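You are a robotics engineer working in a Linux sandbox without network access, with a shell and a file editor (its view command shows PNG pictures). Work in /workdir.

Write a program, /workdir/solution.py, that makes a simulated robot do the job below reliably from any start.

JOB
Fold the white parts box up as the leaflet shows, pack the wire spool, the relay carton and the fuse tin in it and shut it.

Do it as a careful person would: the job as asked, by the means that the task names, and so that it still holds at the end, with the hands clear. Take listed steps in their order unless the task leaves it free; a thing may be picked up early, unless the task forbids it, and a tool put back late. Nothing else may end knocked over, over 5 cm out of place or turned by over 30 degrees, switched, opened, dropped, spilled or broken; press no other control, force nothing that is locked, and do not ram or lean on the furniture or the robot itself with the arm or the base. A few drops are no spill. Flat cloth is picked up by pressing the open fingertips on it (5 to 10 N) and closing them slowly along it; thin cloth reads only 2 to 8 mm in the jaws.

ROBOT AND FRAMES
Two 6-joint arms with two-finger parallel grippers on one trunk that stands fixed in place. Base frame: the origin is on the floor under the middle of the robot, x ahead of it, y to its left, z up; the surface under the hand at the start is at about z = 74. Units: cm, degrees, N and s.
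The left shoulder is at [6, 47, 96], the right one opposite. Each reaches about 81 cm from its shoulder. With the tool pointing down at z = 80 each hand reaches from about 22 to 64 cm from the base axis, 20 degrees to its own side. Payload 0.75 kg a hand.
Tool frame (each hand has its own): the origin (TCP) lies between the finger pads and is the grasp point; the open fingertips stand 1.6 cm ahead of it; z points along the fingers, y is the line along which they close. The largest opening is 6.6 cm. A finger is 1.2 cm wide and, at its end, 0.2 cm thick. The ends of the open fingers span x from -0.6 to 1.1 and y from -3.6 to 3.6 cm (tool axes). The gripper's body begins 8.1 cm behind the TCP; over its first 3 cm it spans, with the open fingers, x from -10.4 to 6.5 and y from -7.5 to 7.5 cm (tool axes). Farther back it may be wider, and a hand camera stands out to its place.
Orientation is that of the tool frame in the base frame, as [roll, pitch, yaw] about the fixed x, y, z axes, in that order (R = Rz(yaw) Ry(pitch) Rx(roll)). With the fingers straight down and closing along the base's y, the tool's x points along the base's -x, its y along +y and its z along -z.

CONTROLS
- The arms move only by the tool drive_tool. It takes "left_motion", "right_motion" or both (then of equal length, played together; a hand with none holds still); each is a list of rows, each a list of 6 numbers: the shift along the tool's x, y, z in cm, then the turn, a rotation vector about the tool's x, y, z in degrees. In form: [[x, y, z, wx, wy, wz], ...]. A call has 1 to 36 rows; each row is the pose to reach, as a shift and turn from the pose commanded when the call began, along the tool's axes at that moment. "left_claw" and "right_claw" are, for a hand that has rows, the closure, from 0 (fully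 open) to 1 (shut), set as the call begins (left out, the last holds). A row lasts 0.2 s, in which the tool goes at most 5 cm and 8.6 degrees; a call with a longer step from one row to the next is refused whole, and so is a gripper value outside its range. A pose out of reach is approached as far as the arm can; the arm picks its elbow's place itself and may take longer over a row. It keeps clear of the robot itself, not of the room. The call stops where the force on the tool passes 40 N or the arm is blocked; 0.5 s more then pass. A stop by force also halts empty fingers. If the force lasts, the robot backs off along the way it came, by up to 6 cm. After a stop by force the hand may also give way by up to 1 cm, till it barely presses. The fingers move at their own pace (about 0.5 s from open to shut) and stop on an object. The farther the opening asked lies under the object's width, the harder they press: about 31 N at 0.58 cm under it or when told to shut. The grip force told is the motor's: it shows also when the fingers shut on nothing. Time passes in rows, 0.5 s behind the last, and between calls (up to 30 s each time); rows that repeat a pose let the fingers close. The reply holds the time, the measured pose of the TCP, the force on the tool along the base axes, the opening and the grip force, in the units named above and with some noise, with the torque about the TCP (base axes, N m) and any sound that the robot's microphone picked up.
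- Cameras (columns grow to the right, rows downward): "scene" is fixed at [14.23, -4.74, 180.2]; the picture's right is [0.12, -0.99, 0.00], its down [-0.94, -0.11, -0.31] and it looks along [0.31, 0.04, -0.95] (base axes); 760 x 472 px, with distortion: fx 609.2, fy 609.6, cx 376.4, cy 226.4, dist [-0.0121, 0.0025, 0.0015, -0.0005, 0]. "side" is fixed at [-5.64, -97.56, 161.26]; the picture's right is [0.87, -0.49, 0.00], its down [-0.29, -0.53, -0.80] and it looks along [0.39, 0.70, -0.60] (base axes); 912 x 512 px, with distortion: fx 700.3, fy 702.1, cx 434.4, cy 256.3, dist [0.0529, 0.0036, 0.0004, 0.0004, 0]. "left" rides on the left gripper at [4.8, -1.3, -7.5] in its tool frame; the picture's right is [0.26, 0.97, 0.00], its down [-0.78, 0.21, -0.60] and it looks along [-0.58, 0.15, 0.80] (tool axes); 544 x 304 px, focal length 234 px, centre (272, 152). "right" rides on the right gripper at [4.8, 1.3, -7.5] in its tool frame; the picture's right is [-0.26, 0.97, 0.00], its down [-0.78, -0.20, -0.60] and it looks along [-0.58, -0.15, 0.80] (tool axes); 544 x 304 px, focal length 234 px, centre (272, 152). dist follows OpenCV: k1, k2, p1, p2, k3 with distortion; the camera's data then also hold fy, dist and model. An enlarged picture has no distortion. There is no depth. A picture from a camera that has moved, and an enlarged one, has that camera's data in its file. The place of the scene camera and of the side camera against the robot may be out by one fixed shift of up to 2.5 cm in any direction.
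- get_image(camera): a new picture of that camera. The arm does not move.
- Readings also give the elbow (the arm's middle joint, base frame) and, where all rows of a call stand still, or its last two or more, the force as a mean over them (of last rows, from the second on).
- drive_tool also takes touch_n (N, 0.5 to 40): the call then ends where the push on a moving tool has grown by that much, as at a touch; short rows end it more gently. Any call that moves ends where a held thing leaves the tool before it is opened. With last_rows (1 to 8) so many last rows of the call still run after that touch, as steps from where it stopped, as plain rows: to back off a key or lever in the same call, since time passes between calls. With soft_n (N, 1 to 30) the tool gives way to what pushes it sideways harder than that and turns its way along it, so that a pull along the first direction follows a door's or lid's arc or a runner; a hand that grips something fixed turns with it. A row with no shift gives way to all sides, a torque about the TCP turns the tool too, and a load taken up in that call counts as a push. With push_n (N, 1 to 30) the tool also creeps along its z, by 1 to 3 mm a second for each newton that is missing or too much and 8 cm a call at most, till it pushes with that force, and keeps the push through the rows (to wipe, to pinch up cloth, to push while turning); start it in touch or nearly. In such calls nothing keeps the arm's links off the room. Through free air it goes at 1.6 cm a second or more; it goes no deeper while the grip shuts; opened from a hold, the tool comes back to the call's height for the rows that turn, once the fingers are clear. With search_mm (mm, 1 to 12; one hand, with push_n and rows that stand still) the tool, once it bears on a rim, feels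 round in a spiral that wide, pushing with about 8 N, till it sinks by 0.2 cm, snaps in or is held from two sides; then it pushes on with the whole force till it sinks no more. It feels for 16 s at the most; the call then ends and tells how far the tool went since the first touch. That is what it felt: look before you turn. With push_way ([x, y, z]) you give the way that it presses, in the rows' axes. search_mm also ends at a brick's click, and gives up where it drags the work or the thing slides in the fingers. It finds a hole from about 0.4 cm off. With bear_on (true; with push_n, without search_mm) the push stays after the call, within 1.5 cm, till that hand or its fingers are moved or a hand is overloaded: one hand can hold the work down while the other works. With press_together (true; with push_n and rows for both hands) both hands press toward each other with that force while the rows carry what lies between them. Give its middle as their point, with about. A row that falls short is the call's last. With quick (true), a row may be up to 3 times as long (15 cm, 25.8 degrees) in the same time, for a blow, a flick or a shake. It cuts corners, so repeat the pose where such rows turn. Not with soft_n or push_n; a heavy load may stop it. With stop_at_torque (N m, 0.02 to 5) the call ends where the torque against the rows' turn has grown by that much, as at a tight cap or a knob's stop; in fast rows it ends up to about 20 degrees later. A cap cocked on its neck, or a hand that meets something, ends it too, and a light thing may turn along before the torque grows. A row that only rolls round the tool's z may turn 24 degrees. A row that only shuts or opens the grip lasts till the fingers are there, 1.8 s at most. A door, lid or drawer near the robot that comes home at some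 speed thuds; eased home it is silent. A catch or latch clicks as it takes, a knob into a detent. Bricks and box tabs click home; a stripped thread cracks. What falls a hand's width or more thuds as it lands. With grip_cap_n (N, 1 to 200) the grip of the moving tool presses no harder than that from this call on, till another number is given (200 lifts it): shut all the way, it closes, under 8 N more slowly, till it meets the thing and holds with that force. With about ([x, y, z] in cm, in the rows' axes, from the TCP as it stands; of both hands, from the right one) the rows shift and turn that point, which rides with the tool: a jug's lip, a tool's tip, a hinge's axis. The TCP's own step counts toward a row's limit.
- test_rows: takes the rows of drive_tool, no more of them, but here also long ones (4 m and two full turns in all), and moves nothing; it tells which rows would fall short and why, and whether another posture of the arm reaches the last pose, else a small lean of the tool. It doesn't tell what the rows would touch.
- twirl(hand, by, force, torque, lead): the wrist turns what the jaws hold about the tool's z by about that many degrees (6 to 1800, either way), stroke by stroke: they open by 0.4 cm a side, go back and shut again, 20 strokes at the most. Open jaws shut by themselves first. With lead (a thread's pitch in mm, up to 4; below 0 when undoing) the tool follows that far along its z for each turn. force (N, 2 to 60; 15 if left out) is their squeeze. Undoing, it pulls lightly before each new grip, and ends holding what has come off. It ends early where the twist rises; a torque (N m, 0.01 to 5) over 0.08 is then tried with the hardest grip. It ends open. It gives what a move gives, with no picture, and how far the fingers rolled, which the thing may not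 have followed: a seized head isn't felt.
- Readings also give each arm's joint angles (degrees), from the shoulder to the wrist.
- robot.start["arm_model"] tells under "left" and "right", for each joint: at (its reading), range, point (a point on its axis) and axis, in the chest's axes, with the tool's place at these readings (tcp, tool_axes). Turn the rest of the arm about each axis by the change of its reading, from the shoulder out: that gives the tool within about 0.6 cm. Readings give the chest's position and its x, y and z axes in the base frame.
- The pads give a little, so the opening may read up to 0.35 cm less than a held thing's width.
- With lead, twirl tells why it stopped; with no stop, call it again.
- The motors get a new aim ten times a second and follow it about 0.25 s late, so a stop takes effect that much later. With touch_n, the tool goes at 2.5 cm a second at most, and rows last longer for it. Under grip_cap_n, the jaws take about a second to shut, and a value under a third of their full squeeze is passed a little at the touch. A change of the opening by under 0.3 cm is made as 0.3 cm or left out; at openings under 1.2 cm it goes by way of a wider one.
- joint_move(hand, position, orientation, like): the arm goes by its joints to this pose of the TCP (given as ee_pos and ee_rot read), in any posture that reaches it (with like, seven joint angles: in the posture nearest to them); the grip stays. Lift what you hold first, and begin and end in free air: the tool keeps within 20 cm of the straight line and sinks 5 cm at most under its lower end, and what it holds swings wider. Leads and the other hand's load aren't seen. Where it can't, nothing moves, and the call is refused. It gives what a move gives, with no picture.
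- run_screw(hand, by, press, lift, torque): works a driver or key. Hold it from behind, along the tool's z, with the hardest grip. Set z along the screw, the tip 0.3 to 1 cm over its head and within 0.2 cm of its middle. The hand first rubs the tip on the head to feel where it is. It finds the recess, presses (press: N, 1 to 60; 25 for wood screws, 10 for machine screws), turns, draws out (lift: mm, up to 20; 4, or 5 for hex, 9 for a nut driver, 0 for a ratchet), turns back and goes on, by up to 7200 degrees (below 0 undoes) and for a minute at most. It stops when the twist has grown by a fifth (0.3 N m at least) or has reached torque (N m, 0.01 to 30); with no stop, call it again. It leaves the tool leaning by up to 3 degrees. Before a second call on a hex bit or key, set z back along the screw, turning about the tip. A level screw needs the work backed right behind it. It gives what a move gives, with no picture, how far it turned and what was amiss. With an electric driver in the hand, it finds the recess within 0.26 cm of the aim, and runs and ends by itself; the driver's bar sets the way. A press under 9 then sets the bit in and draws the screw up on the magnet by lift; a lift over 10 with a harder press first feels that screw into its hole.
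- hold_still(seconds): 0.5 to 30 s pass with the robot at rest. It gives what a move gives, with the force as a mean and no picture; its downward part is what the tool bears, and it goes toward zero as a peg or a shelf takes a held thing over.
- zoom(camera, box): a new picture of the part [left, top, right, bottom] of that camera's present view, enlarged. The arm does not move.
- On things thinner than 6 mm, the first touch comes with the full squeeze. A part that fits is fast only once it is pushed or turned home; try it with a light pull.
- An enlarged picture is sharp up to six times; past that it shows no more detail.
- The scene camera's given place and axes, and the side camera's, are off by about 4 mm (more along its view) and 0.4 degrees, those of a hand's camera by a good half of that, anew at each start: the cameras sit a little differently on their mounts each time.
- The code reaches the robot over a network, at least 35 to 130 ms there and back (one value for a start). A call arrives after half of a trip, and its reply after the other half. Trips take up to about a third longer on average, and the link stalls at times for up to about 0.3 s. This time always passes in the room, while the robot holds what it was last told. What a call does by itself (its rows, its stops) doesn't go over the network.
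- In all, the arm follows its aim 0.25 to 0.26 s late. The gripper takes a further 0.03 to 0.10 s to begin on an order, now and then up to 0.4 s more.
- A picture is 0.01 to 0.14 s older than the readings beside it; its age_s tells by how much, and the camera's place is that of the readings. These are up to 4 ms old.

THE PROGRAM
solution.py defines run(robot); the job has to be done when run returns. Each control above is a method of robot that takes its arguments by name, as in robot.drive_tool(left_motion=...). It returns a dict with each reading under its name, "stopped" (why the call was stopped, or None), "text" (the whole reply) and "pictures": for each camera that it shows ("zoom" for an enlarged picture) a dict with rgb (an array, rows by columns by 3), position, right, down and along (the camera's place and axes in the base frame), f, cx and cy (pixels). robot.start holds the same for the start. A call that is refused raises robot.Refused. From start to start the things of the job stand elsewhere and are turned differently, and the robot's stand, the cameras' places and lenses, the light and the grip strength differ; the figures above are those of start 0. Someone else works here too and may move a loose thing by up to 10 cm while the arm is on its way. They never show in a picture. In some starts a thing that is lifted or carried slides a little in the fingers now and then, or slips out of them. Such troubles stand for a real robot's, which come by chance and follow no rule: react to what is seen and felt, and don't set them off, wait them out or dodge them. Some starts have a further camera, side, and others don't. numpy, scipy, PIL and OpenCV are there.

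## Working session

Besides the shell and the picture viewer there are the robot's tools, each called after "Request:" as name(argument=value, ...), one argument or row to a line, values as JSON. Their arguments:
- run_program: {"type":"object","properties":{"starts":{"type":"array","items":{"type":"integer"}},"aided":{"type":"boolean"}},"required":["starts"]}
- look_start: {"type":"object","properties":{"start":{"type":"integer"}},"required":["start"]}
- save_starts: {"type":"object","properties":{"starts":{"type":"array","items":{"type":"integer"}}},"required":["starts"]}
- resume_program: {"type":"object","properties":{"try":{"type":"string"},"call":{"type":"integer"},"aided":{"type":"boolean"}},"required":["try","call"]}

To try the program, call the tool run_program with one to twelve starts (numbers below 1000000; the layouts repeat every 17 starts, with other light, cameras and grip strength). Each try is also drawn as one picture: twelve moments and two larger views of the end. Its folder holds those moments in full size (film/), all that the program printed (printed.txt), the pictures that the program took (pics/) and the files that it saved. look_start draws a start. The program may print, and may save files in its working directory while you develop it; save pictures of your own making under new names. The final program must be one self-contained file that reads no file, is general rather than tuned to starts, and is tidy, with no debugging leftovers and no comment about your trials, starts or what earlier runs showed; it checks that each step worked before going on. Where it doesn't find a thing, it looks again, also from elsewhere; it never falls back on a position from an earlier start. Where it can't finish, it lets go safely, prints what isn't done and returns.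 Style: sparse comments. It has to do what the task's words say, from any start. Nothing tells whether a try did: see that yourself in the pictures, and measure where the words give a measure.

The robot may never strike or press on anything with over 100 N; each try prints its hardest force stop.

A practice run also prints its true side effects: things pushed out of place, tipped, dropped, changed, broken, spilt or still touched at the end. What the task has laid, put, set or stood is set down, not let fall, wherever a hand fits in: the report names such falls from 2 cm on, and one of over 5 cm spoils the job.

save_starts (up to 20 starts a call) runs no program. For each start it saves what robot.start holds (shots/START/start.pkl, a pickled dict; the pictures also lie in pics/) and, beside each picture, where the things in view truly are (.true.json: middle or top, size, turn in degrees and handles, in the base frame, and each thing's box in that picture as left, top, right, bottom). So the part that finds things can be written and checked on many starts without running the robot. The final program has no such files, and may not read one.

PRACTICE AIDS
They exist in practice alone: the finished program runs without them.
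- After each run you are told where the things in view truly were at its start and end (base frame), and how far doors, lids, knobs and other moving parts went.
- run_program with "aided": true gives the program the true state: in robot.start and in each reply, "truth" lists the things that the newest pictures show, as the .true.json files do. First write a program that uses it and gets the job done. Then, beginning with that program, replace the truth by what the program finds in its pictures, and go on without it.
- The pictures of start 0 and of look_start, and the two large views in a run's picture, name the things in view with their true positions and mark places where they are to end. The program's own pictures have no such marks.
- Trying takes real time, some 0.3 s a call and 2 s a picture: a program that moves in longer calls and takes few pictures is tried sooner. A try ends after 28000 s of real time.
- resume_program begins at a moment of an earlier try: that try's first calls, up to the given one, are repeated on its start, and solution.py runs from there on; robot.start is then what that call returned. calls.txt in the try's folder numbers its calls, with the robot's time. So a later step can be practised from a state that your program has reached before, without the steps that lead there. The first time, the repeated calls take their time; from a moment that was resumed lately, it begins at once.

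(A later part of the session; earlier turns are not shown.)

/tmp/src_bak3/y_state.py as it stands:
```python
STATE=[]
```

```bash
cd /workdir; cat src/d_job.py; cat src/y_state.py | cut -c1-200; cat src/z_dev.py
```

```text
# ---------------------------------------------------------------- the job

SPARE = [(48, 47), (58, 47), (59, 38)]  # places for things that lie in the way, on either side


class Job(Folding):
    def __init__(self, robot):
        super().__init__(robot)
        self.things = things()

    def calibrate(self):
        for arm in self.rig.arms:
            self.rig.place(arm, parked(arm))
        seen, views = self.eyes.find_blank(), []
        for arm in self.rig.arms:
            for joints in LOOKS:
                self.rig.travel(arm, arm.fk(joints + arm.offset), JAWS)
                views.append(self.eyes.hand(arm))
            self.park(arm)
        again = self.eyes.find_blank()
        still = seen is not None and again is not None and norm(again - seen) < 0.3
        box = self.eyes.calibrate(seen, views) if still else None
        if box is None:
            raise Failed("the flat box was not found")
        self.eyes.settle_scene(box, again)
        self.set_box(box)

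    def nearest(self, thing):
        return self.rig.arms[int(thing.pose[1, 3] < 0)]

    def others(self, thing):
        return [other.pose[:3, 3] for other in self.things if other is not thing and other.pose is not None]

    def sight(self, thing, views, step=0.1, avoid=()):
        """The thing's pose on the table or on the box, or None; each view comes with a middle and a reach."""
        avoid = self.others(thing) + list(avoid)
        finds = [(*thing.find(view, middle, reach, step, avoid), view) for view, middle, reach in views]
        if DEBUG: thing.score = max(find[0] for find in finds)
        for score, found, view in sorted(finds, key=lambda find: -find[0]):
            found = found if score > 0.35 else thing.blot(view, self.box)
            if found is not None:
                return found if thing.round else thing.trim(view, found)
        return None

    def search(self, wanted, avoid=()):
        """Looks for the things with the scene camera, then with the hands' cameras."""
        def rounds():
            for arm in self.rig.arms:
                self.park(arm)
            yield [(self.eyes.scene(middle, 60), middle, 34) for middle in np.array([(45, 30, TABLE), (45, -30, TABLE)])]
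            for arm in self.rig.arms[::-1]:
                for x, y in ((32, 42), (46, 42), (46, 24), (32, 24), (38, 6)):
                    spot = np.array([x, y * arm.side, TABLE])
                    self.come(arm, upright(arm, [spot + 22 * Z], Y), 22, JAWS)
                    yield [(self.eyes.hand(arm), spot + 6 * X, 20)]
                self.park(arm)

        for thing in wanted:
            thing.pose = None
        for views in rounds():
            for thing in wanted[::-1]:
                if thing.pose is None:
                    thing.pose = self.sight(thing, views, 0.2, avoid)
            if all(thing.pose is not None for thing in wanted):
                return
        raise Failed("not found: " + ", ".join(thing.name for thing in wanted if thing.pose is None))

    def over(self, M):
        """The pose M of a thing, lifted no higher than it needs to pass."""
        x, y, _ = apply(inv(self.box), M[:3, 3])
        gap = np.hypot(max(abs(x) - 9, 0), max(abs(y - 10) - 18, 0)) if self.angles["side", -1] > 45 else np.inf
        return pose(M[:3, :3], [*M[:2, 3], TABLE + np.interp(gap, (6, 10), (6.5, 3))])

    def plan(self, arm, thing, targets, leans):
        """The best way of the hand from its grasp of the thing to one of the targets, or None."""
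        best = (0, None)
        for lean in leans:
            grip = hand([0, 0, 0.45], [sin(lean), 0, -cos(lean)], -Y)
            for flip in range(0, 360, 30 if thing.round else 180):
                start = thing.pose @ about(np.zeros(3), Z, flip)
                for target in targets:
                    turn = rotvec(target[:3, :3] @ start[:3, :3].T)[2]
                    for turn in (turn, turn - 360 * np.sign(turn)):
                        over = [self.over(moved(start, *(target - start)[:2, 3] * t, turn * t)) for t in ramp(0, 1, 0.07)]
                        way = [M @ grip for M in [shift(0, 0, 8) @ start, start] + over + [target]]
                        fixed, back = np.min([clearance(M) for M in way[1:]], axis=0)
                        room = min(arm.room(way) - 3, 20)
                        score = 100 + room + 4 * min(back, 0) - 0.05 * abs(turn) - 0.2 * abs(lean - 20)
                        if room > 0 and fixed > 1 and score > best[0]:
                            best = score, way[1:]
        return best[1]

    def pull(self, arm, thing):
        """Slides a thing that no grasp suits towards the middle of the hand's reach."""
        start = apply(thing.pose, Z * thing.size[2])
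        end = start + 8 * unit([42 - start[0], 38 * arm.side - start[1], 0])
        M = upright(arm, [start, end], np.cross(Z, start - arm.shoulder))
        self.come(arm, M, 8, 0)
        self.go(arm, [shift(0, 0, 1) @ M, M, pressing(M, 6), pressing(pose(M[:3, :3], end), 6)], step=1.0)
        self.let_go(arm, 8)
        self.search([thing])

    def approach(self, thing, targets, leans):
        """Brings a hand over the thing and sights it; returns the hand and its way, which is None if no grasp serves."""
        sighted, empty = False, []
        for _ in range(6):
            if thing.pose is None:
                self.search([thing], empty)
            arm, place = self.nearest(thing), thing.pose[:3, 3]
            self.park(self.other(arm))
            way = self.plan(arm, thing, targets, leans)
            self.come(arm, way[0] if way else upright(arm, [place + 12 * Z], np.cross(Z, place - arm.shoulder)), 8.5, JAWS)
            if sighted:
                return arm, way
            if DEBUG: before = thing.pose
            thing.pose = self.sight(thing, [(self.eyes.hand(arm), place, 5)])
            if thing.pose is None:
                self.come(arm, upright(arm, [place + [-7, 0, 18]], Y), 18)
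                thing.pose = self.sight(thing, [(self.eyes.hand(arm), place, 12)])
            if DEBUG: dev_thing(self, thing, before)
            if thing.pose is None:
                empty.append(place)
            sighted = thing.pose is not None and norm(thing.pose[:3, 3] - place) < 1.5
        raise Failed(f"the {thing.name} does not lie still")

    def carry(self, thing, targets, leans):
        """Takes the thing to one of the target poses; returns a view of it there, or None if no grasp serves."""
        arm, way = self.approach(thing, targets, leans)
        if way is None:
            return None

        def held():
            return abs(arm.opening + 0.15 - thing.size[1]) < 0.5

        def release(M):
            self.rig.carrying = False
            self.go(arm, [M] * 3, opening=thing.size[1] + 0.9, cap=200)
            self.go(arm, [shift(0, 0, 8.5) @ M], step=2.0)
            self.go(arm, [arm.goal] * 3, opening=JAWS)

        thing.pose = None
        self.go(arm, [shift(0, 0, 2.8) @ way[0]], step=1.5)
        self.go(arm, [way[0]], step=0.5, touch_n=20)
        self.go(arm, [way[0]] * 7, opening=0, cap=20)
        if DEBUG: show(self, 'grasped', arm, [])
        if not held():
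            raise Failed(f"the {thing.name} was not grasped well")
        self.rig.carrying = True
        try:
            self.go(arm, way[1:-1], step=3.5)
            self.go(arm, [way[-2], shift(0, 0, 1) @ way[-1], way[-1], way[-1]], step=1.5)
        except Failed:
            self.wait(1)
            if held():
                self.come(arm, way[0])
                self.go(arm, [way[0]], step=1.5)
                release(way[0])
            raise
        if DEBUG: show(self, 'set down', arm, [])
        if not held():
            raise Failed(f"the {thing.name} slipped")
        release(way[-1])
        return self.eyes.hand(arm)

    def set_aside(self, thing):
        arm = self.nearest(thing)
        spots = [np.array([x, y * arm.side, TABLE]) for x, y in SPARE]
        spot = max(spots, key=lambda p: min([9] + [norm(other - p) for other in self.others(thing)]))
        view = self.carry(thing, [pose(rot(Z, turn), spot) for turn in (-30, 0, 30)], (0, 10, 20, 30, 40))
        if view:
            thing.pose = self.sight(thing, [(view, spot, 3)])
        else:
            self.pull(self.nearest(thing), thing)

    def in_the_way(self, thing):
        if thing.pose is None:
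            self.search([thing])
        x, y = thing.pose[0, 3], thing.pose[1, 3] * self.rear.side
        return x < 57 and -33 < y < 42 or x < 45 and y > 0

    def clear(self):
        self.search(self.things)
        for thing in self.things:
            for _ in range(3):
                if self.in_the_way(thing):
                    self.set_aside(thing)

    def bring(self, x, y, tolerance, means):
        target = self.station(x, y)
        for _ in range(6):
            if self.off(target) < tolerance:
                return
            means(target)
        raise Failed("the box could not be slid into place")

    def steady(self):
        """Holds the tray down at its place for the work on its back and lid."""
        self.bring(37, -3, 2.5, self.slide)
        self.hold(self.front, 0, -6.95, z=5.65, force=18, gap=3)

    def side_up(self, x):
        name = ("side", x)
        if self.angles[name] < 79:
            self.bring(*((34, 5) if x < 0 else (40.5, 4)), 1.2, self.drag)
            self.hold(self.rear, -1.5 * x, 6.5)
            self.raise_panel(self.front, name, (8.65 * x, -5), X * x, 5.35, -x, goal=154, least_lean=4)
            ears = [("front ear", x), ("back ear", x)]
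            self.angles.update(dict.fromkeys(ears, -10))
            self.look(self.front, *ears, name)
            self.let_go(self.rear, 3)
            self.expect(name, 79)

    def front_ear_in(self, x):
        self.bring(40.5, 4, 3, self.drag)
        self.hold(self.rear, 0, 10)
        self.fold_ear(self.front, ("front ear", x), 148)
        self.expect(("front ear", x), 70)

    def front_wall_up(self):
        if self.rig.clicks:
            return self.angles.update(LOCKED)
        flat = self.angles["front wall"] < 25
        if flat:
            self.bring(40.5, 4, 3, self.drag)
        self.hold(self.rear, 0, 4, force=20)
        if flat:
            self.raise_panel(self.front, "inner wall", (0, -13.5), -Y, 5.35, 1)
        self.roll_front()
        self.press_front()

    def back_ear_in(self, x):
        self.steady()
        self.fold_ear(self.rear, ("back ear", x), 155)
        self.expect(("back ear", x), 66)

    def back_wall_up(self):
        self.steady()
        if self.angles["back wall"] + self.angles["lid"] < 10:
            self.raise_panel(self.rear, "flap", (0, 27.26), Y, 4.6, -1, enough=21)
        self.raise_back()
        self.expect("back wall", 34)

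    def wing_in(self, x):
        self.steady()
        self.fold_wing(x)
        self.expect(("wing", x), 70)

    def flap_in(self):
        self.steady()
        self.fold_flap()
        self.expect("flap", 52)

    def wing_past_upright(self, x):
        self.steady()
        self.crease_wing(x)
        self.expect(("wing", x), 88)

    def berth(self, thing, arm):
        """The thing's place in the box, unless another one has come to lie there."""
        along = self.way(Y) * self.rear.side
        across = np.cross(along, Z)
        places = [thing.berth] + [(x, y) for x in (-3.3, 3.3) for y in (-3, 3)]
        spots = [apply(self.box, [0, 0.3, CARD]) + x * across + y * along for x, y in places]
        room = [min([6] + [norm(other - spot) for other in self.others(thing)]) for spot in spots]
        return pose(np.column_stack([-arm.side * along, arm.side * across, Z]), spots[np.argmax(room)] + 2 * Z * (max(room) < 5))

    def pack(self, thing):
        for _ in range(5):
            if thing.pose is None:
                self.search([thing])
            if (np.abs(apply(inv(self.box), thing.pose[:3, 3])[:2]) < [8, 7]).all():
                return
            arm = self.nearest(thing)
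            self.park(self.other(arm))
            self.look()
            target = self.berth(thing, arm)
            view = self.carry(thing, [target], (20,))
            if not view:
                self.set_aside(thing)
            elif thing.shows(view, target):
                thing.pose = target
        raise Failed(f"the {thing.name} is not in the box")

    def shut(self):
        if self.angles["back wall"] < 12:
            self.look()
            self.steady()
            self.lift_lid()
        self.close_lid()
        for arm in self.rig.arms:
            self.park(arm)
        self.survey()
        self.expect("back wall", 78)
        self.expect("lid", 82)

    def steps(self):
        return ([("finding the box", self.calibrate), ("making room", self.clear)] +
                [("sides up", partial(self.side_up, x)) for x in (-1, 1)] +
                [("front ears in", partial(self.front_ear_in, x)) for x in (1, -1)] +
                [("front wall up and locked", self.front_wall_up)] +
                [("back ears in", partial(self.back_ear_in, x)) for x in (-1, 1)] +
                [("back wall up", self.back_wall_up)] +
                [("wings in", partial(self.wing_in, x)) for x in (-1, 1)] + [("flap in", self.flap_in)] +
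                [("wings creased", partial(self.wing_past_upright, x)) for x in (-1, 1)] +
                [(f"{thing.name} packed", partial(self.pack, thing)) for thing in self.things] +
                [("lid shut", self.shut)])

    def withdraw(self):
        """Lets go and takes both hands away, the one that holds the box last."""
        self.rig.carrying = False
        for arm in sorted(self.rig.arms, key=lambda arm: arm.load.any()):
            for back in (5, 0, 0):
                arm.resume()
                try:
                    self.go(arm, [arm.goal] * 2, opening=min(arm.opening + 1.2, JAWS), cap=200)
                    if back and arm.goal[2, 3] < TABLE + 22:
                        self.go(arm, [arm.goal @ shift(0, 0, -back)])
                    self.park(arm)
                    self.rig.place(arm, parked(arm))
                    break
                except Failed as trouble:
                    print(f"While withdrawing, {trouble}.")

    def survey(self):
        """Finds the box and its loose hinges anew: with the scene camera, else from above with either hand's."""
        loose = [name for name, angle in self.angles.items()
                 if name in ("back wall", "lid") or angle < 75 and name not in ("base", "wall top")]
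        guesses = [self.angles] + [{**self.angles, **lid} for lid in (AJAR, SHUT) if self.angles["lid"] > 20]
        for arm in [None] + self.rig.arms:
            if arm:
                self.come(arm, upright(arm, [np.array([40, 8 * arm.side, TABLE + 26])], Y), 26, JAWS)
            view = self.eyes.hand(arm) if arm else self.eyes.scene(apply(self.box, [0, 6, 0]), 60)
            _, box, angles = max((locate([view], self.box, guess, loose) for guess in guesses), key=lambda find: find[0])
            if DEBUG: box, angles = dev_look(self, [view], loose, box, angles)
            if arm:
                self.park(arm)
            if box is not None:
                self.box, self.angles = box, angles
                return
        raise Failed("the box was not found again")

    def attempt(self, step):
        for left in range(5, -1, -1):
            try:
                return step()
            except Failed as trouble:
                if DEBUG: log('RETRY', self.rig.n, trouble)
                self.withdraw()
                if not left:
                    raise
                print(f"Trying again: {trouble}.")
                if step != self.calibrate:
                    self.survey()


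def run(robot):
    job = Job(robot)
    steps = job.steps()
    for k, (_, step) in enumerate(steps):
        try:
            job.attempt(step)
        except Failed as trouble:
            print(f"Stopped: {trouble}. Not done:", ", ".join(dict.fromkeys(what for what, _ in steps[k:])))
            return
    print("The box is folded, packed and shut.")
STATE=[{'left': {'command': [[-0.1084709742439944, -0.9931892789252887, -0.042533562917108185, 36.18474106238517], [-0.8814945901937653, 0.11587574678550866, -0.4577555010767509, 5.718630327513145], [


# ---------------------------------------------------------------- development only
import pickle, time, traceback
np.set_printoptions(precision=2, suppress=True, linewidth=200)
DEBUG=True
LOG=open('out.txt','w'); TRUTH={}; TRACE=[]; PICS=[]; LOOKED=[]; JOB=[]; FIX=np.zeros(3); MARKS=[]
def log(*a): print(*a,file=LOG,flush=True)
def mock(): return type(JOB[0].rig.robot).__name__=='Mock'
def plain(v):
    if isinstance(v,dict): return {k:plain(x) for k,x in v.items()}
    if isinstance(v,(list,tuple)): return [plain(x) for x in v]
    return v.tolist() if isinstance(v,(np.ndarray,np.generic)) else v
def state(job):
    e=job.eyes; S={a.name:dict({k:np.copy(getattr(a,k)) for k in ('command','joints','offset','base','goal','load','aim','way','bias','force','opening')},mount=e.mounts[a],error=e.errors[a].copy()) for a in job.rig.arms}
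    S.update(box=job.box,angles=dict(job.angles),things=[t.pose for t in job.things],correction=e.correction,fix=FIX.copy(),lid_left=job.rear.side>0,whole=(e.whole.camera,e.whole.f,e.whole.centre,e.whole.rgb.shape),extra={'whites':dict(e.whites)})
    return S
_call=Rig.call
def _logged(self,control,**k):
    r=_call(self,control,**k); self.n=getattr(self,'n',0)+1; self.time=r.get('time_s') or getattr(self,'time',0)
    for t in r.get('truth') or []: TRUTH[t['name'].replace('white parts box ','')]=dict(t,n=self.n)
    extra=[l for l in r['text'].split('\n') if l.strip() and not l.startswith(('left_','right_','chest ','time_s','left joints','right joints','stops so far'))]
    if extra and control in('drive_tool','hold_still'): print('!!',self.n,str(extra)[:130],end=' | ',file=LOG)
    st=state(JOB[0]); TRACE.append((control,st))
    for name,p in (r.get('pictures') or {}).items(): PICS.append(dict(n=self.n,cam=k.get('camera',name),zoom=name=='zoom',pic=p,arms=st,truth=dict(TRUTH)))
    return r
Rig.call=_logged
def dump():
    pickle.dump((TRACE,MARKS),open('trace.pkl','wb')); pickle.dump(PICS,open('log.pkl','wb')); pickle.dump(LOOKED,open('looks.pkl','wb'))
def true_name(job,name):
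    if isinstance(name,tuple): return ('right ' if (name[1]>0)==(job.rear.side<0) else 'left ')+{'wing':'lid wing'}.get(name[0],name[0])
    return {'flap':'lid flap'}.get(name,name)
def short(name): return ''.join(w[0] for w in name[0].split())+'+-'[name[1]<0] if isinstance(name,tuple) else ''.join(w[0] for w in name.split()) if ' ' in name else name
def true_box(job):
    t=TRUTH['white parts box']; M=pose(rot(Z,t['yaw']),[*t['centre'][:2],TABLE]+FIX); return M@np.diag([-job.rear.side,1,1,1])
def true_angles(job,age=3): return {p.name:TRUTH[k]['now'] for p in PANELS[1:] for k in [true_name(job,p.name)] if k in TRUTH and TRUTH[k]['n']>job.rig.n-age}
SHOWN={}
def show(job,tag,arm=None,cams=None):
    rig=job.rig
    if mock(): return
    s=f"{rig.n} {tag}:"
    for c in cams if cams is not None else [arm.name if arm else 'scene']: rig.call('get_image',camera=c if c!='side' or SIDE else 'scene')
    if TRUTH and cams!=[]:
        t=TRUTH['white parts box']; s+=(f" tilt {t['tilt']}" if t['tilt']>1 else '')
        for k,v in true_angles(job).items():
            if abs(v-SHOWN.get(k,0))>1.5: s+=f' {short(k)}={v:.0f}'; SHOWN[k]=v
    if arm:
        I=inv(job.box); M=arm.tip()
        s+=f" e{(I[:3,:3]@(M-arm.goal)[:3,3]).round(1)} F{(I[:3,:3]@arm.force).round(0)} op {arm.opening}"
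    print(s.replace('  ',' ').replace('  ',' ').replace('. ',' ').replace('.]',']'),end=' | ',file=LOG,flush=True)
def dev_look(job,views,names,box,angles):
    rec=dict(n=job.rig.n,names=names,box=job.box,angles=dict(job.angles),cameras=[v.camera for v in views],found=box,found_angles=angles,fresh=[],true_angles={},true_box=box); LOOKED.append(rec)
    s=f"{job.rig.n}:s{locate.support[0]:.2f}"[:-2]+f"{locate.support[0]:.2f}"[-2:]+('' if locate.support[1]<1 else f'R{locate.support[1]}')
    if TRUTH:
        A=true_angles(job); B=true_box(job); rec.update(true_box=B,true_angles=true_angles(job,9999),fresh=list(A))
        err=9 if box is None else norm(apply(B,ENDS)-apply(box,ENDS),axis=1).max()
        if err>0.35: s+=f" e{err:.1f}"
        if err>0.8: s+=' BADPOSE'
        for n in names if angles else ():
            s+=f" {short(n)}{angles[n]:.0f}"
            if n in A and abs(A[n]-angles[n])>3: s+=f"({A[n]:.0f})"
            if n in A and abs(A[n]-angles[n])>10 and A[n]!=PREV.get(n): s+='BAD'
    elif box is not None: s+=''.join(f" {short(n)}{angles[n]:.0f}" for n in names)
    print(s.replace('s0.','s'),end=' | ',file=LOG,flush=True); return box,angles
PREV={}
def dev_thing(job,t,before):
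    s=f"{job.rig.n}:{t.name[:4]} {t.score:.2f} "+('None' if t.pose is None else f"d{norm((t.pose-before)[:3,3]):.1f}")
    if t.name in TRUTH and t.pose is not None: s+=f" e{norm(t.pose[:2,3]-FIX[:2]-TRUTH[t.name]['centre'][:2]):.1f}"
    print(s,end=' | ',file=LOG,flush=True)
def begin(robot,restore=False):
    global SIDE
    for t in robot.start.get('truth') or []: TRUTH[t['name'].replace('white parts box ','')]=dict(t,n=0)
    if restore:
        robot.start['pictures']={c:robot.get_image(camera=c)['pictures'][c] for c in ('left','right','scene')}
        try: robot.start['pictures']['side']=robot.get_image(camera='side')['pictures']['side']
        except Exception: pass
    SIDE='side' in robot.start['pictures']
    job=Job(robot); JOB.append(job); e=job.eyes; job.rig.n=0
    if restore:
        S=next(s for s in STATE if max(np.abs(np.array(s[a.name]['joints'])-a.joints).max() for a in job.rig.arms)<1 and norm(np.array(s['whole'][0])-e.whole.camera)<0.1)
        for a in job.rig.arms:
            s={k:np.array(v) for k,v in S[a.name].items()}; e.mounts[a],e.errors[a]=s.pop('mount'),s.pop('error')
            for k in ('command','offset','base','goal','load','aim','way','bias'): setattr(a,k,s[k])
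        job.box=np.array(S['box']); job.angles.update(S['angles']); e.correction=np.array(S['correction']); FIX[:]=S['fix']
        job.front,job.rear=job.rig.arms[::-1] if S['lid_left'] else job.rig.arms
        for t,p in zip(job.things,S['things']): t.pose=None if p is None else np.array(p)
        e.whites={c:np.array(S['extra'].get('whites',{}).get(c,[235,230,218])) for c in ('left','right','scene')}
    return job
def stages(job,first=0,last=99):
    try:
        for k,(what,step) in list(enumerate(job.steps()))[first:last]:
            MARKS.append((k,job.rig.n)); print(f"\n[{k} {what} n{job.rig.n} t{getattr(job.rig,'time',0):.0f}] ",end='',file=LOG); job.attempt(step)
            if k==0 and TRUTH: FIX[:]=(job.box-true_box(job))[:3,3]
        log('\nDONE',job.rig.n,job.rig.time)
        if not mock():
            job.eyes.scene(apply(job.box,[0,0,3]),30)
            if SIDE:
                p=job.rig.robot.start['pictures']['side']; u,v=View(p,camera_of(p)).project(apply(job.box,[0,0,3])); job.rig.call('zoom',camera='side',box=[int(u-100),int(v-60),int(u+100),int(v+60)])
    except Failed as e: log('FAILED',e); print(e)
    except Exception: log(traceback.format_exc()); traceback.print_exc()
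    finally: dump()
```

```bash
cd /workdir; echo 'STATE=[]' > src/y_state.py; dev/mk; time dev/mockall
```

```text
SURVEY
0 calls 302 time 926 {}
SURVEY
1 calls 314 time 961 {}
SURVEY
2 calls 312 time 943 {'leaflet:pack/carry/approach/come': -0.6, 'leaflet:pack/set_aside/carry/approach/come': -1.1, 'leaflet:pack/set_aside/carry': -3.4}
SURVEY
3 calls 325 time 987 {}
SURVEY
4 calls 324 time 980 {}
SURVEY
5 calls 313 time 960 {'leaflet:pack/carry/approach/come': -2.3, 'leaflet:pack/set_aside/carry/approach/come': -4.0, 'leaflet:pack/set_aside/carry': -6.3}
SURVEY
6 calls 325 time 996 {}
SURVEY
7 calls 303 time 929 {'leaflet:pack/carry/approach/come': -1.7, 'leaflet:pack/set_aside/carry/approach/come': -2.4, 'leaflet:pack/set_aside/carry': -4.0}
SURVEY
8 calls 312 time 945 {}
SURVEY
9 calls 312 time 949 {}
SURVEY
10 calls 312 time 945 {}
SURVEY
11 calls 301 time 918 {}
SURVEY
12 calls 324 time 979 {}
SURVEY
13 calls 326 time 999 {}
SURVEY
14 calls 313 time 948 {}
SURVEY
15 calls 313 time 946 {}
SURVEY
16 calls 311 time 952 {}
real	3m0.175s
user	5m18.340s
sys	0m0.849s
```

Request:
run_program(
  starts=[28,18,19,34,37,38,39,40],
  aided=true,
)

```text
start 28: the program ran to its end; ended at 1177 s after 474 calls; force stops 0; side effects: none; picture: runs/060_start28/film.png
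truly, at the start (base frame, cm): white parts box middle [38.0, 6.2, 74.1], turned -156.0 degrees; wire spool middle [51.5, 46.2, 74.9], turned 62.0 degrees; white parts box inside top [38.1, 6.0, 74.3], turned -156.0 degrees; relay carton middle [51.2, -39.6, 74.9], turned 133.0 degrees; fuse tin middle [60.4, -32.9, 74.8], turned 64.0 degrees; white parts box wall top middle [32.6, 18.3, 74.1], turned to -0.0 degrees (shut 90.0, open 0.0); white parts box front wall middle [33.8, 15.6, 74.1], turned to -0.0 degrees (shut 90.0, open 0.0); white parts box inner wall middle [31.4, 21.0, 74.1], turned to -0.0 degrees (shut 90.0, open 0.0); white parts box left front ear middle [44.2, 20.1, 74.1], turned to -0.0 degrees (shut 90.0, open 0.0); white parts box right lid wing middle [36.9, -16.7, 74.1], turned to 0.0 degrees (shut 90.0, open 0.0); white parts box left side middle [48.4, 10.7, 74.1], turned to -0.0 degrees (shut 90.0, open 0.0); white parts box right front ear middle [23.5, 11.0, 74.1], turned to -0.0 degrees (shut 90.0, open 0.0); white parts box right back ear middle [31.8, -7.8, 74.1], turned to 0.0 degrees (shut 90.0, open 0.0); white parts box lid middle [46.1, -12.2, 74.1], turned to 0.0 degrees (shut 90.0, open 0.0); white parts box lid flap middle [49.9, -20.8, 74.1], turned to 0.0 degrees (shut 90.0, open 0.0); white parts box right side middle [27.7, 1.6, 74.1], turned to -0.0 degrees (shut 90.0, open 0.0)
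truly, at the end (base frame, cm): white parts box middle [36.4, -2.7, 74.1], turned 180.0 degrees; relay carton middle [39.4, -0.3, 75.2], turned 90.0 degrees; fuse tin middle [32.7, -0.5, 75.1], turned 90.0 degrees
truly, parts that move: white parts box wall top turns from 90 (shut) to 0 (open) degrees: -0 at the start, -0 to 91.3 on the way, 89 at the end; white parts box front wall turns from 90 (shut) to 0 (open) degrees: -0 at the start, -0.2 to 90.6 on the way, 89.5 at the end; white parts box inner wall turns from 90 (shut) to 0 (open) degrees: -0 at the start, -0 to 125.1 on the way, 90.2 at the end; white parts box left front ear turns from 90 (shut) to 0 (open) degrees: -0 at the start, -16.9 to 148.5 on the way, 89.6 at the end; white parts box right lid wing turns from 90 (shut) to 0 (open) degrees: 0 at the start, 0 to 168.2 on the way, 100.7 at the end; white parts box left side turns from 90 (shut) to 0 (open) degrees: -0 at the start, -0 to 142.4 on the way, 89.5 at the end; white parts box right front ear turns from 90 (shut) to 0 (open) degrees: -0 at the start, -44.3 to 147.7 on the way, 89.6 at the end; white parts box right back ear turns from 90 (shut) to 0 (open) degrees: 0 at the start, -44.2 to 144.4 on the way, 89.5 at the end

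start 18: the program ran to its end; ended at 1190 s after 484 calls; force stops 0; side effects: none; picture: runs/060_start18/film.png
truly, at the start (base frame, cm): white parts box middle [33.2, 9.9, 74.1], turned -142.0 degrees; wire spool middle [54.4, 38.8, 74.9], turned 175.0 degrees; white parts box inside top [33.3, 9.8, 74.3], turned -142.0 degrees; relay carton middle [26.2, -30.8, 74.9], turned -39.0 degrees; fuse tin middle [40.7, -38.1, 74.8], turned -72.0 degrees; white parts box right lid wing middle [37.6, -12.5, 74.1], turned to 0.0 degrees (shut 90.0, open 0.0); white parts box right back ear middle [30.5, -5.1, 74.1], turned to 0.0 degrees (shut 90.0, open 0.0); white parts box front wall middle [26.8, 18.1, 74.1], turned to -0.0 degrees (shut 90.0, open 0.0); white parts box left side middle [42.1, 16.9, 74.1], turned to -0.0 degrees (shut 90.0, open 0.0); white parts box wall top middle [25.0, 20.4, 74.1], turned to -0.0 degrees (shut 90.0, open 0.0); white parts box back wall middle [39.5, 1.8, 74.1], turned to -0.0 degrees (shut 90.0, open 0.0); white parts box right side middle [24.2, 3.0, 74.1], turned to -0.0 degrees (shut 90.0, open 0.0); white parts box left front ear middle [35.8, 25.0, 74.1], turned to -0.0 degrees (shut 90.0, open 0.0); white parts box lid middle [45.5, -6.0, 74.1], turned to 0.0 degrees (shut 90.0, open 0.0); white parts box inner wall middle [23.2, 22.8, 74.1], turned to -0.0 degrees (shut 90.0, open 0.0); white parts box right front ear middle [17.9, 11.1, 74.1], turned to -0.0 degrees (shut 90.0, open 0.0)
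truly, at the end (base frame, cm): white parts box middle [36.8, -2.3, 74.1], turned -180.0 degrees; relay carton middle [39.7, 0.2, 75.2], turned 91.0 degrees; fuse tin middle [33.3, 0.3, 75.1], turned 90.0 degrees
truly, parts that move: white parts box right lid wing turns from 90 (shut) to 0 (open) degrees: 0 at the start, 0 to 166.2 on the way, 99.3 at the end; white parts box right back ear turns from 90 (shut) to 0 (open) degrees: 0 at the start, -39.2 to 151 on the way, 89.5 at the end; white parts box front wall turns from 90 (shut) to 0 (open) degrees: -0 at the start, -0.3 to 90.6 on the way, 89.5 at the end; white parts box left side turns from 90 (shut) to 0 (open) degrees: -0 at the start, -0 to 144.1 on the way, 89.4 at the end; white parts box wall top turns from 90 (shut) to 0 (open) degrees: -0 at the start, -0 to 89.7 on the way, 88.9 at the end; white parts box back wall turns from 90 (shut) to 0 (open) degrees: -0 at the start, -0.9 to 90.5 on the way, 87.7 at the end; white parts box right side turns from 90 (shut) to 0 (open) degrees: -0 at the start, -0 to 149.5 on the way, 89.6 at the end; white parts box left front ear turns from 90 (shut) to 0 (open) degrees: -0 at the start, -21.6 to 148.6 on the way, 89.6 at the end

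start 19: the program ran to its end; ended at 1176 s after 498 calls; force stops 0; side effects: none; picture: runs/060_start19/film.png
truly, at the start (base frame, cm): white parts box middle [38.8, -8.7, 74.1], turned 14.0 degrees; wire spool middle [36.4, 41.0, 74.9], turned 26.0 degrees; white parts box inside top [38.8, -8.5, 74.3], turned 14.0 degrees; relay carton middle [58.1, -28.0, 74.9], turned -153.0 degrees; fuse tin middle [38.9, -44.9, 74.8], turned -76.0 degrees; white parts box back wall middle [36.4, 1.4, 74.1], turned to -0.0 degrees (shut 90.0, open 0.0); white parts box lid middle [34.0, 10.9, 74.1], turned to 0.0 degrees (shut 90.0, open 0.0); white parts box inner wall middle [42.7, -24.5, 74.1], turned to -0.0 degrees (shut 90.0, open 0.0); white parts box left back ear middle [25.4, -1.4, 74.1], turned to 0.0 degrees (shut 90.0, open 0.0); white parts box left lid wing middle [24.0, 8.8, 74.1], turned to 0.0 degrees (shut 90.0, open 0.0); white parts box wall top middle [42.0, -21.6, 74.1], turned to -0.0 degrees (shut 90.0, open 0.0); white parts box right back ear middle [47.4, 4.0, 74.1], turned to 0.0 degrees (shut 90.0, open 0.0); white parts box right lid wing middle [43.9, 13.6, 74.1], turned to 0.0 degrees (shut 90.0, open 0.0); white parts box front wall middle [41.3, -18.7, 74.1], turned to -0.0 degrees (shut 90.0, open 0.0); white parts box left side middle [27.8, -11.4, 74.1], turned to -0.0 degrees (shut 90.0, open 0.0); white parts box lid flap middle [31.8, 19.9, 74.1], turned to 0.0 degrees (shut 90.0, open 0.0)
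truly, at the end (base frame, cm): white parts box middle [36.7, 2.8, 74.1], turned -1.0 degrees; relay carton middle [39.7, 5.9, 75.2], turned -91.0 degrees
truly, parts that move: white parts box back wall turns from 90 (shut) to 0 (open) degrees: -0 at the start, -1.2 to 90.5 on the way, 87.6 at the end; white parts box lid turns from 90 (shut) to 0 (open) degrees: 0 at the start, -0.2 to 91.9 on the way, 91.9 at the end; white parts box inner wall turns from 90 (shut) to 0 (open) degrees: -0 at the start, -0 to 125 on the way, 93.4 at the end; white parts box left back ear turns from 90 (shut) to 0 (open) degrees: 0 at the start, -34 to 149.2 on the way, 89.5 at the end; white parts box left lid wing turns from 90 (shut) to 0 (open) degrees: 0 at the start, 0 to 164.9 on the way, 98.3 at the end; white parts box wall top turns from 90 (shut) to 0 (open) degrees: -0 at the start, -0 to 88.3 on the way, 85.8 at the end; white parts box right back ear turns from 90 (shut) to 0 (open) degrees: 0 at the start, -17.5 to 153.9 on the way, 89.5 at the end; white parts box right lid wing turns from 90 (shut) to 0 (open) degrees: 0 at the start, 0 to 160.7 on the way, 95.6 at the end
Trying again: the move was stopped: stopped in row 7 (right hand): the held thing left the tool; the commanded pose is now the measured one.

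start 34: the program ran to its end; ended at 1182 s after 468 calls; force stops 0; side effects: none; picture: runs/060_start34/film.png
truly, at the start (base frame, cm): white parts box middle [47.7, 7.3, 74.1], turned 158.0 degrees; wire spool middle [60.3, 39.2, 74.9], turned 27.0 degrees; white parts box inside top [47.6, 7.1, 74.3], turned 158.0 degrees; relay carton middle [25.0, -30.1, 74.9], turned -153.0 degrees; fuse tin middle [49.5, -42.2, 74.8], turned 130.0 degrees; white parts box right front ear middle [41.1, 21.1, 74.1], turned to -0.0 degrees (shut 90.0, open 0.0); white parts box right side middle [37.2, 11.6, 74.1], turned to -0.0 degrees (shut 90.0, open 0.0); white parts box front wall middle [51.6, 16.9, 74.1], turned to -0.0 degrees (shut 90.0, open 0.0); white parts box wall top middle [52.7, 19.6, 74.1], turned to -0.0 degrees (shut 90.0, open 0.0); white parts box inner wall middle [53.8, 22.3, 74.1], turned to -0.0 degrees (shut 90.0, open 0.0); white parts box right back ear middle [33.3, 2.1, 74.1], turned to 0.0 degrees (shut 90.0, open 0.0); white parts box back wall middle [43.7, -2.2, 74.1], turned to -0.0 degrees (shut 90.0, open 0.0); white parts box right lid wing middle [30.4, -7.7, 74.1], turned to 0.0 degrees (shut 90.0, open 0.0); white parts box left front ear middle [62.0, 12.5, 74.1], turned to -0.0 degrees (shut 90.0, open 0.0); white parts box lid flap middle [36.5, -20.0, 74.1], turned to 0.0 degrees (shut 90.0, open 0.0); white parts box lid middle [40.0, -11.3, 74.1], turned to 0.0 degrees (shut 90.0, open 0.0)
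truly, at the end (base frame, cm): white parts box middle [37.2, -2.1, 74.1], turned -178.0 degrees; relay carton middle [40.4, 0.2, 75.2], turned 94.0 degrees; fuse tin middle [33.5, 0.1, 75.1], turned 92.0 degrees
truly, parts that move: white parts box right front ear turns from 90 (shut) to 0 (open) degrees: -0 at the start, -28.8 to 147.8 on the way, 89.6 at the end; white parts box right side turns from 90 (shut) to 0 (open) degrees: -0 at the start, -0 to 147.1 on the way, 89.2 at the end; white parts box front wall turns from 90 (shut) to 0 (open) degrees: -0 at the start, -0.3 to 90.5 on the way, 89.5 at the end; white parts box wall top turns from 90 (shut) to 0 (open) degrees: -0 at the start, -0 to 89.3 on the way, 86.4 at the end; white parts box inner wall turns from 90 (shut) to 0 (open) degrees: -0 at the start, -0 to 124.9 on the way, 92.8 at the end; white parts box right back ear turns from 90 (shut) to 0 (open) degrees: 0 at the start, -28.8 to 150.7 on the way, 89.6 at the end; white parts box back wall turns from 90 (shut) to 0 (open) degrees: -0 at the start, -0.8 to 90.5 on the way, 89.2 at the end; white parts box right lid wing turns from 90 (shut) to 0 (open) degrees: 0 at the start, 0 to 166.3 on the way, 99.5 at the end

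start 37: the program ran to its end; ended at 1547 s after 591 calls; force stops 0; side effects: none; picture: runs/060_start37/film.png
truly, at the start (base frame, cm): white parts box middle [46.5, 7.3, 74.1], turned 170.0 degrees; wire spool middle [26.8, 26.4, 74.9], turned -37.0 degrees; white parts box inside top [46.5, 7.1, 74.3], turned 170.0 degrees; relay carton middle [26.6, -33.4, 74.9], turned 44.0 degrees; fuse tin middle [44.4, -33.8, 74.8], turned 91.0 degrees; white parts box right side middle [35.4, 9.3, 74.1], turned to -0.0 degrees (shut 90.0, open 0.0); white parts box right lid wing middle [32.9, -11.1, 74.1], turned to 0.0 degrees (shut 90.0, open 0.0); white parts box right back ear middle [33.6, -0.9, 74.1], turned to 0.0 degrees (shut 90.0, open 0.0); white parts box right front ear middle [37.2, 19.3, 74.1], turned to -0.0 degrees (shut 90.0, open 0.0); white parts box lid middle [43.1, -12.5, 74.1], turned to 0.0 degrees (shut 90.0, open 0.0); white parts box lid flap middle [41.5, -21.7, 74.1], turned to 0.0 degrees (shut 90.0, open 0.0); white parts box back wall middle [44.8, -2.9, 74.1], turned to -0.0 degrees (shut 90.0, open 0.0); white parts box front wall middle [48.3, 17.5, 74.1], turned to -0.0 degrees (shut 90.0, open 0.0); white parts box wall top middle [48.8, 20.4, 74.1], turned to -0.0 degrees (shut 90.0, open 0.0); white parts box left lid wing middle [53.1, -14.6, 74.1], turned to 0.0 degrees (shut 90.0, open 0.0); white parts box inner wall middle [49.3, 23.3, 74.1], turned to -0.0 degrees (shut 90.0, open 0.0)
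truly, at the end (base frame, cm): white parts box middle [40.3, 12.2, 74.1], turned -178.0 degrees; wire spool middle [40.5, 7.7, 75.2], turned -22.0 degrees; white parts box inside top [40.3, 12.0, 74.3], turned -178.0 degrees; relay carton middle [43.4, 13.8, 75.2], turned 94.0 degrees; fuse tin middle [36.6, 13.6, 75.1], turned 95.0 degrees; white parts box wall top middle [39.9, 19.5, 79.5], turned to 90.1 degrees (shut 90.0, open 0.0); white parts box front wall middle [39.9, 19.8, 76.8], turned to 89.5 degrees (shut 90.0, open 0.0); white parts box inner wall middle [39.9, 19.1, 76.8], turned to 89.2 degrees (shut 90.0, open 0.0); white parts box right side middle [31.7, 11.8, 76.8], turned to 91.4 degrees (shut 90.0, open 0.0); white parts box lid flap middle [40.6, 5.0, 94.3], turned to -5.0 degrees (shut 90.0, open 0.0)
truly, parts that move: white parts box right side turns from 90 (shut) to 0 (open) degrees: -0 at the start, -0 to 149.2 on the way, 91.4 at the end; white parts box right lid wing turns from 90 (shut) to 0 (open) degrees: 0 at the start, 0 to 166.1 on the way, 99.5 at the end; white parts box right back ear turns from 90 (shut) to 0 (open) degrees: 0 at the start, -38.1 to 150.3 on the way, 89.7 at the end; white parts box right front ear turns from 90 (shut) to 0 (open) degrees: -0 at the start, -38.2 to 148 on the way, 89.6 at the end; white parts box lid turns from 90 (shut) to 0 (open) degrees: 0 at the start, -0.2 to 88.9 on the way, 53 at the end; white parts box lid flap turns from 90 (shut) to 0 (open) degrees: 0 at the start, -39.9 to 111.7 on the way, -5 at the end; white parts box back wall turns from 90 (shut) to 0 (open) degrees: -0 at the start, -1.1 to 90.5 on the way, 51 at the end; white parts box front wall turns from 90 (shut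) to 0 (open) degrees: -0 at the start, -0.3 to 90.6 on the way, 89.5 at the end
Trying again: the lid does not go down.
Trying again: the box was lost from view.
Trying again: the box was lost from view.
Trying again: the box was lost from view.
Trying again: the box was lost from view.
the box was lost from view

start 38: the program ran to its end; ended at 1194 s after 490 calls; force stops 0; side effects: none; picture: runs/060_start38/film.png
truly, at the start (base frame, cm): white parts box middle [42.5, 4.4, 74.1], turned -22.0 degrees; wire spool middle [30.6, 35.7, 74.9], turned -29.0 degrees; white parts box inside top [42.6, 4.5, 74.3], turned -22.0 degrees; relay carton middle [54.7, -31.4, 74.9], turned 170.0 degrees; fuse tin middle [42.1, -27.3, 74.8], turned 91.0 degrees; white parts box inner wall middle [36.5, -10.7, 74.1], turned to -0.0 degrees (shut 90.0, open 0.0); white parts box wall top middle [37.6, -8.0, 74.1], turned to -0.0 degrees (shut 90.0, open 0.0); white parts box front wall middle [38.7, -5.2, 74.1], turned to -0.0 degrees (shut 90.0, open 0.0); white parts box left side middle [32.0, 8.5, 74.1], turned to -0.0 degrees (shut 90.0, open 0.0); white parts box left back ear middle [35.7, 18.1, 74.1], turned to 0.0 degrees (shut 90.0, open 0.0); white parts box right front ear middle [49.2, -9.3, 74.1], turned to -0.0 degrees (shut 90.0, open 0.0); white parts box back wall middle [46.3, 14.0, 74.1], turned to -0.0 degrees (shut 90.0, open 0.0); white parts box left front ear middle [28.2, -1.0, 74.1], turned to -0.0 degrees (shut 90.0, open 0.0); white parts box left lid wing middle [40.5, 27.2, 74.1], turned to 0.0 degrees (shut 90.0, open 0.0); white parts box lid middle [49.9, 23.1, 74.1], turned to 0.0 degrees (shut 90.0, open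 0.0); white parts box right side middle [53.0, 0.2, 74.1], turned to -0.0 degrees (shut 90.0, open 0.0)
truly, at the end (base frame, cm): white parts box middle [38.0, 2.2, 74.1], turned -2.0 degrees; relay carton middle [41.1, 4.9, 75.2], turned 87.0 degrees
truly, parts that move: white parts box inner wall turns from 90 (shut) to 0 (open) degrees: -0 at the start, -0 to 124.5 on the way, 94.4 at the end; white parts box wall top turns from 90 (shut) to 0 (open) degrees: -0 at the start, -0 to 86.9 on the way, 84.8 at the end; white parts box front wall turns from 90 (shut) to 0 (open) degrees: -0 at the start, -0.2 to 90.6 on the way, 89.5 at the end; white parts box left side turns from 90 (shut) to 0 (open) degrees: -0 at the start, -0 to 148.2 on the way, 89.3 at the end; white parts box left back ear turns from 90 (shut) to 0 (open) degrees: 0 at the start, -33.7 to 149.7 on the way, 89.5 at the end; white parts box right front ear turns from 90 (shut) to 0 (open) degrees: -0 at the start, -13.5 to 148.1 on the way, 89.6 at the end; white parts box back wall turns from 90 (shut) to 0 (open) degrees: -0 at the start, -1.2 to 90.5 on the way, 87.7 at the end; white parts box left front ear turns from 90 (shut) to 0 (open) degrees: -0 at the start, -33.8 to 147.4 on the way, 89.6 at the end

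start 39: the program ran to its end; ended at 1325 s after 518 calls; force stops 0; side effects: none; picture: runs/060_start39/film.png
truly, at the start (base frame, cm): white parts box middle [43.4, 15.7, 74.1], turned -157.0 degrees; wire spool middle [50.7, 42.8, 74.9], turned 169.0 degrees; white parts box inside top [43.4, 15.5, 74.3], turned -157.0 degrees; relay carton middle [50.8, -29.6, 74.9], turned 57.0 degrees; fuse tin middle [65.4, -20.6, 74.8], turned -118.0 degrees; white parts box front wall middle [39.3, 25.2, 74.1], turned to -0.0 degrees (shut 90.0, open 0.0); white parts box right front ear middle [29.0, 20.6, 74.1], turned to -0.0 degrees (shut 90.0, open 0.0); white parts box right side middle [33.0, 11.2, 74.1], turned to -0.0 degrees (shut 90.0, open 0.0); white parts box wall top middle [38.1, 27.9, 74.1], turned to -0.0 degrees (shut 90.0, open 0.0); white parts box inner wall middle [37.0, 30.6, 74.1], turned to -0.0 degrees (shut 90.0, open 0.0); white parts box back wall middle [47.4, 6.2, 74.1], turned to -0.0 degrees (shut 90.0, open 0.0); white parts box right back ear middle [37.0, 1.8, 74.1], turned to 0.0 degrees (shut 90.0, open 0.0); white parts box left front ear middle [49.7, 29.5, 74.1], turned to -0.0 degrees (shut 90.0, open 0.0); white parts box left side middle [53.8, 20.1, 74.1], turned to -0.0 degrees (shut 90.0, open 0.0); white parts box right lid wing middle [42.0, -7.2, 74.1], turned to 0.0 degrees (shut 90.0, open 0.0); white parts box left back ear middle [57.8, 10.7, 74.1], turned to 0.0 degrees (shut 90.0, open 0.0)
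truly, at the end (base frame, cm): white parts box middle [37.2, -2.4, 74.1], turned 179.0 degrees; relay carton middle [40.5, -0.8, 75.2], turned -91.0 degrees; fuse tin middle [33.6, -1.0, 75.1], turned 89.0 degrees
truly, parts that move: white parts box front wall turns from 90 (shut) to 0 (open) degrees: -0 at the start, -0.3 to 90.5 on the way, 89.5 at the end; white parts box right front ear turns from 90 (shut) to 0 (open) degrees: -0 at the start, -31.1 to 148.1 on the way, 89.6 at the end; white parts box right side turns from 90 (shut) to 0 (open) degrees: -0 at the start, -0 to 147.6 on the way, 89.4 at the end; white parts box wall top turns from 90 (shut) to 0 (open) degrees: -0 at the start, -0 to 89.4 on the way, 87.3 at the end; white parts box inner wall turns from 90 (shut) to 0 (open) degrees: -0 at the start, -0 to 125.1 on the way, 91.9 at the end; white parts box back wall turns from 90 (shut) to 0 (open) degrees: -0 at the start, -1.1 to 90.5 on the way, 87.7 at the end; white parts box right back ear turns from 90 (shut) to 0 (open) degrees: 0 at the start, -31.1 to 151.4 on the way, 90 at the end; white parts box left front ear turns from 90 (shut) to 0 (open) degrees: -0 at the start, -19.6 to 148 on the way, 89.6 at the end
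Trying again: the fuse tin was not grasped well.

start 40: the program ran to its end; ended at 1215 s after 493 calls; force stops 0; side effects: none; picture: runs/060_start40/film.png
truly, at the start (base frame, cm): white parts box middle [41.3, 2.3, 74.1], turned -164.0 degrees; wire spool middle [48.2, 32.7, 74.9], turned 70.0 degrees; white parts box inside top [41.4, 2.2, 74.3], turned -164.0 degrees; relay carton middle [33.4, -30.1, 74.9], turned -161.0 degrees; fuse tin middle [32.7, -38.5, 74.8], turned -175.0 degrees; white parts box right front ear middle [27.6, 9.1, 74.1], turned to -0.0 degrees (shut 90.0, open 0.0); white parts box right side middle [30.4, -0.7, 74.1], turned to -0.0 degrees (shut 90.0, open 0.0); white parts box lid flap middle [49.3, -26.0, 74.1], turned to 0.0 degrees (shut 90.0, open 0.0); white parts box front wall middle [38.5, 12.3, 74.1], turned to -0.0 degrees (shut 90.0, open 0.0); white parts box right lid wing middle [37.0, -20.1, 74.1], turned to 0.0 degrees (shut 90.0, open 0.0); white parts box wall top middle [37.7, 15.1, 74.1], turned to -0.0 degrees (shut 90.0, open 0.0); white parts box inner wall middle [36.9, 18.0, 74.1], turned to -0.0 degrees (shut 90.0, open 0.0); white parts box lid middle [46.8, -17.0, 74.1], turned to 0.0 degrees (shut 90.0, open 0.0); white parts box right back ear middle [33.2, -10.6, 74.1], turned to 0.0 degrees (shut 90.0, open 0.0); white parts box back wall middle [44.1, -7.6, 74.1], turned to -0.0 degrees (shut 90.0, open 0.0); white parts box left lid wing middle [56.7, -14.6, 74.1], turned to 0.0 degrees (shut 90.0, open 0.0)
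truly, at the end (base frame, cm): white parts box middle [37.2, -2.7, 74.1], turned 180.0 degrees; relay carton middle [39.9, -1.0, 75.2], turned -91.0 degrees; fuse tin middle [33.7, -0.7, 75.1], turned 90.0 degrees
truly, parts that move: white parts box right front ear turns from 90 (shut) to 0 (open) degrees: -0 at the start, -37.4 to 147.7 on the way, 89.6 at the end; white parts box right side turns from 90 (shut) to 0 (open) degrees: -0 at the start, -0 to 149 on the way, 89.3 at the end; white parts box lid flap turns from 90 (shut) to 0 (open) degrees: 0 at the start, -31.1 to 111 on the way, 89.8 at the end; white parts box front wall turns from 90 (shut) to 0 (open) degrees: -0 at the start, -0.3 to 90.5 on the way, 89.5 at the end; white parts box right lid wing turns from 90 (shut) to 0 (open) degrees: 0 at the start, 0 to 164.6 on the way, 98.6 at the end; white parts box wall top turns from 90 (shut) to 0 (open) degrees: -0 at the start, -0 to 87.5 on the way, 84.6 at the end; white parts box inner wall turns from 90 (shut) to 0 (open) degrees: -0 at the start, -0 to 125.1 on the way, 94.6 at the end; white parts box lid turns from 90 (shut) to 0 (open) degrees: 0 at the start, -0.2 to 90.4 on the way, 90.4 at the end
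```

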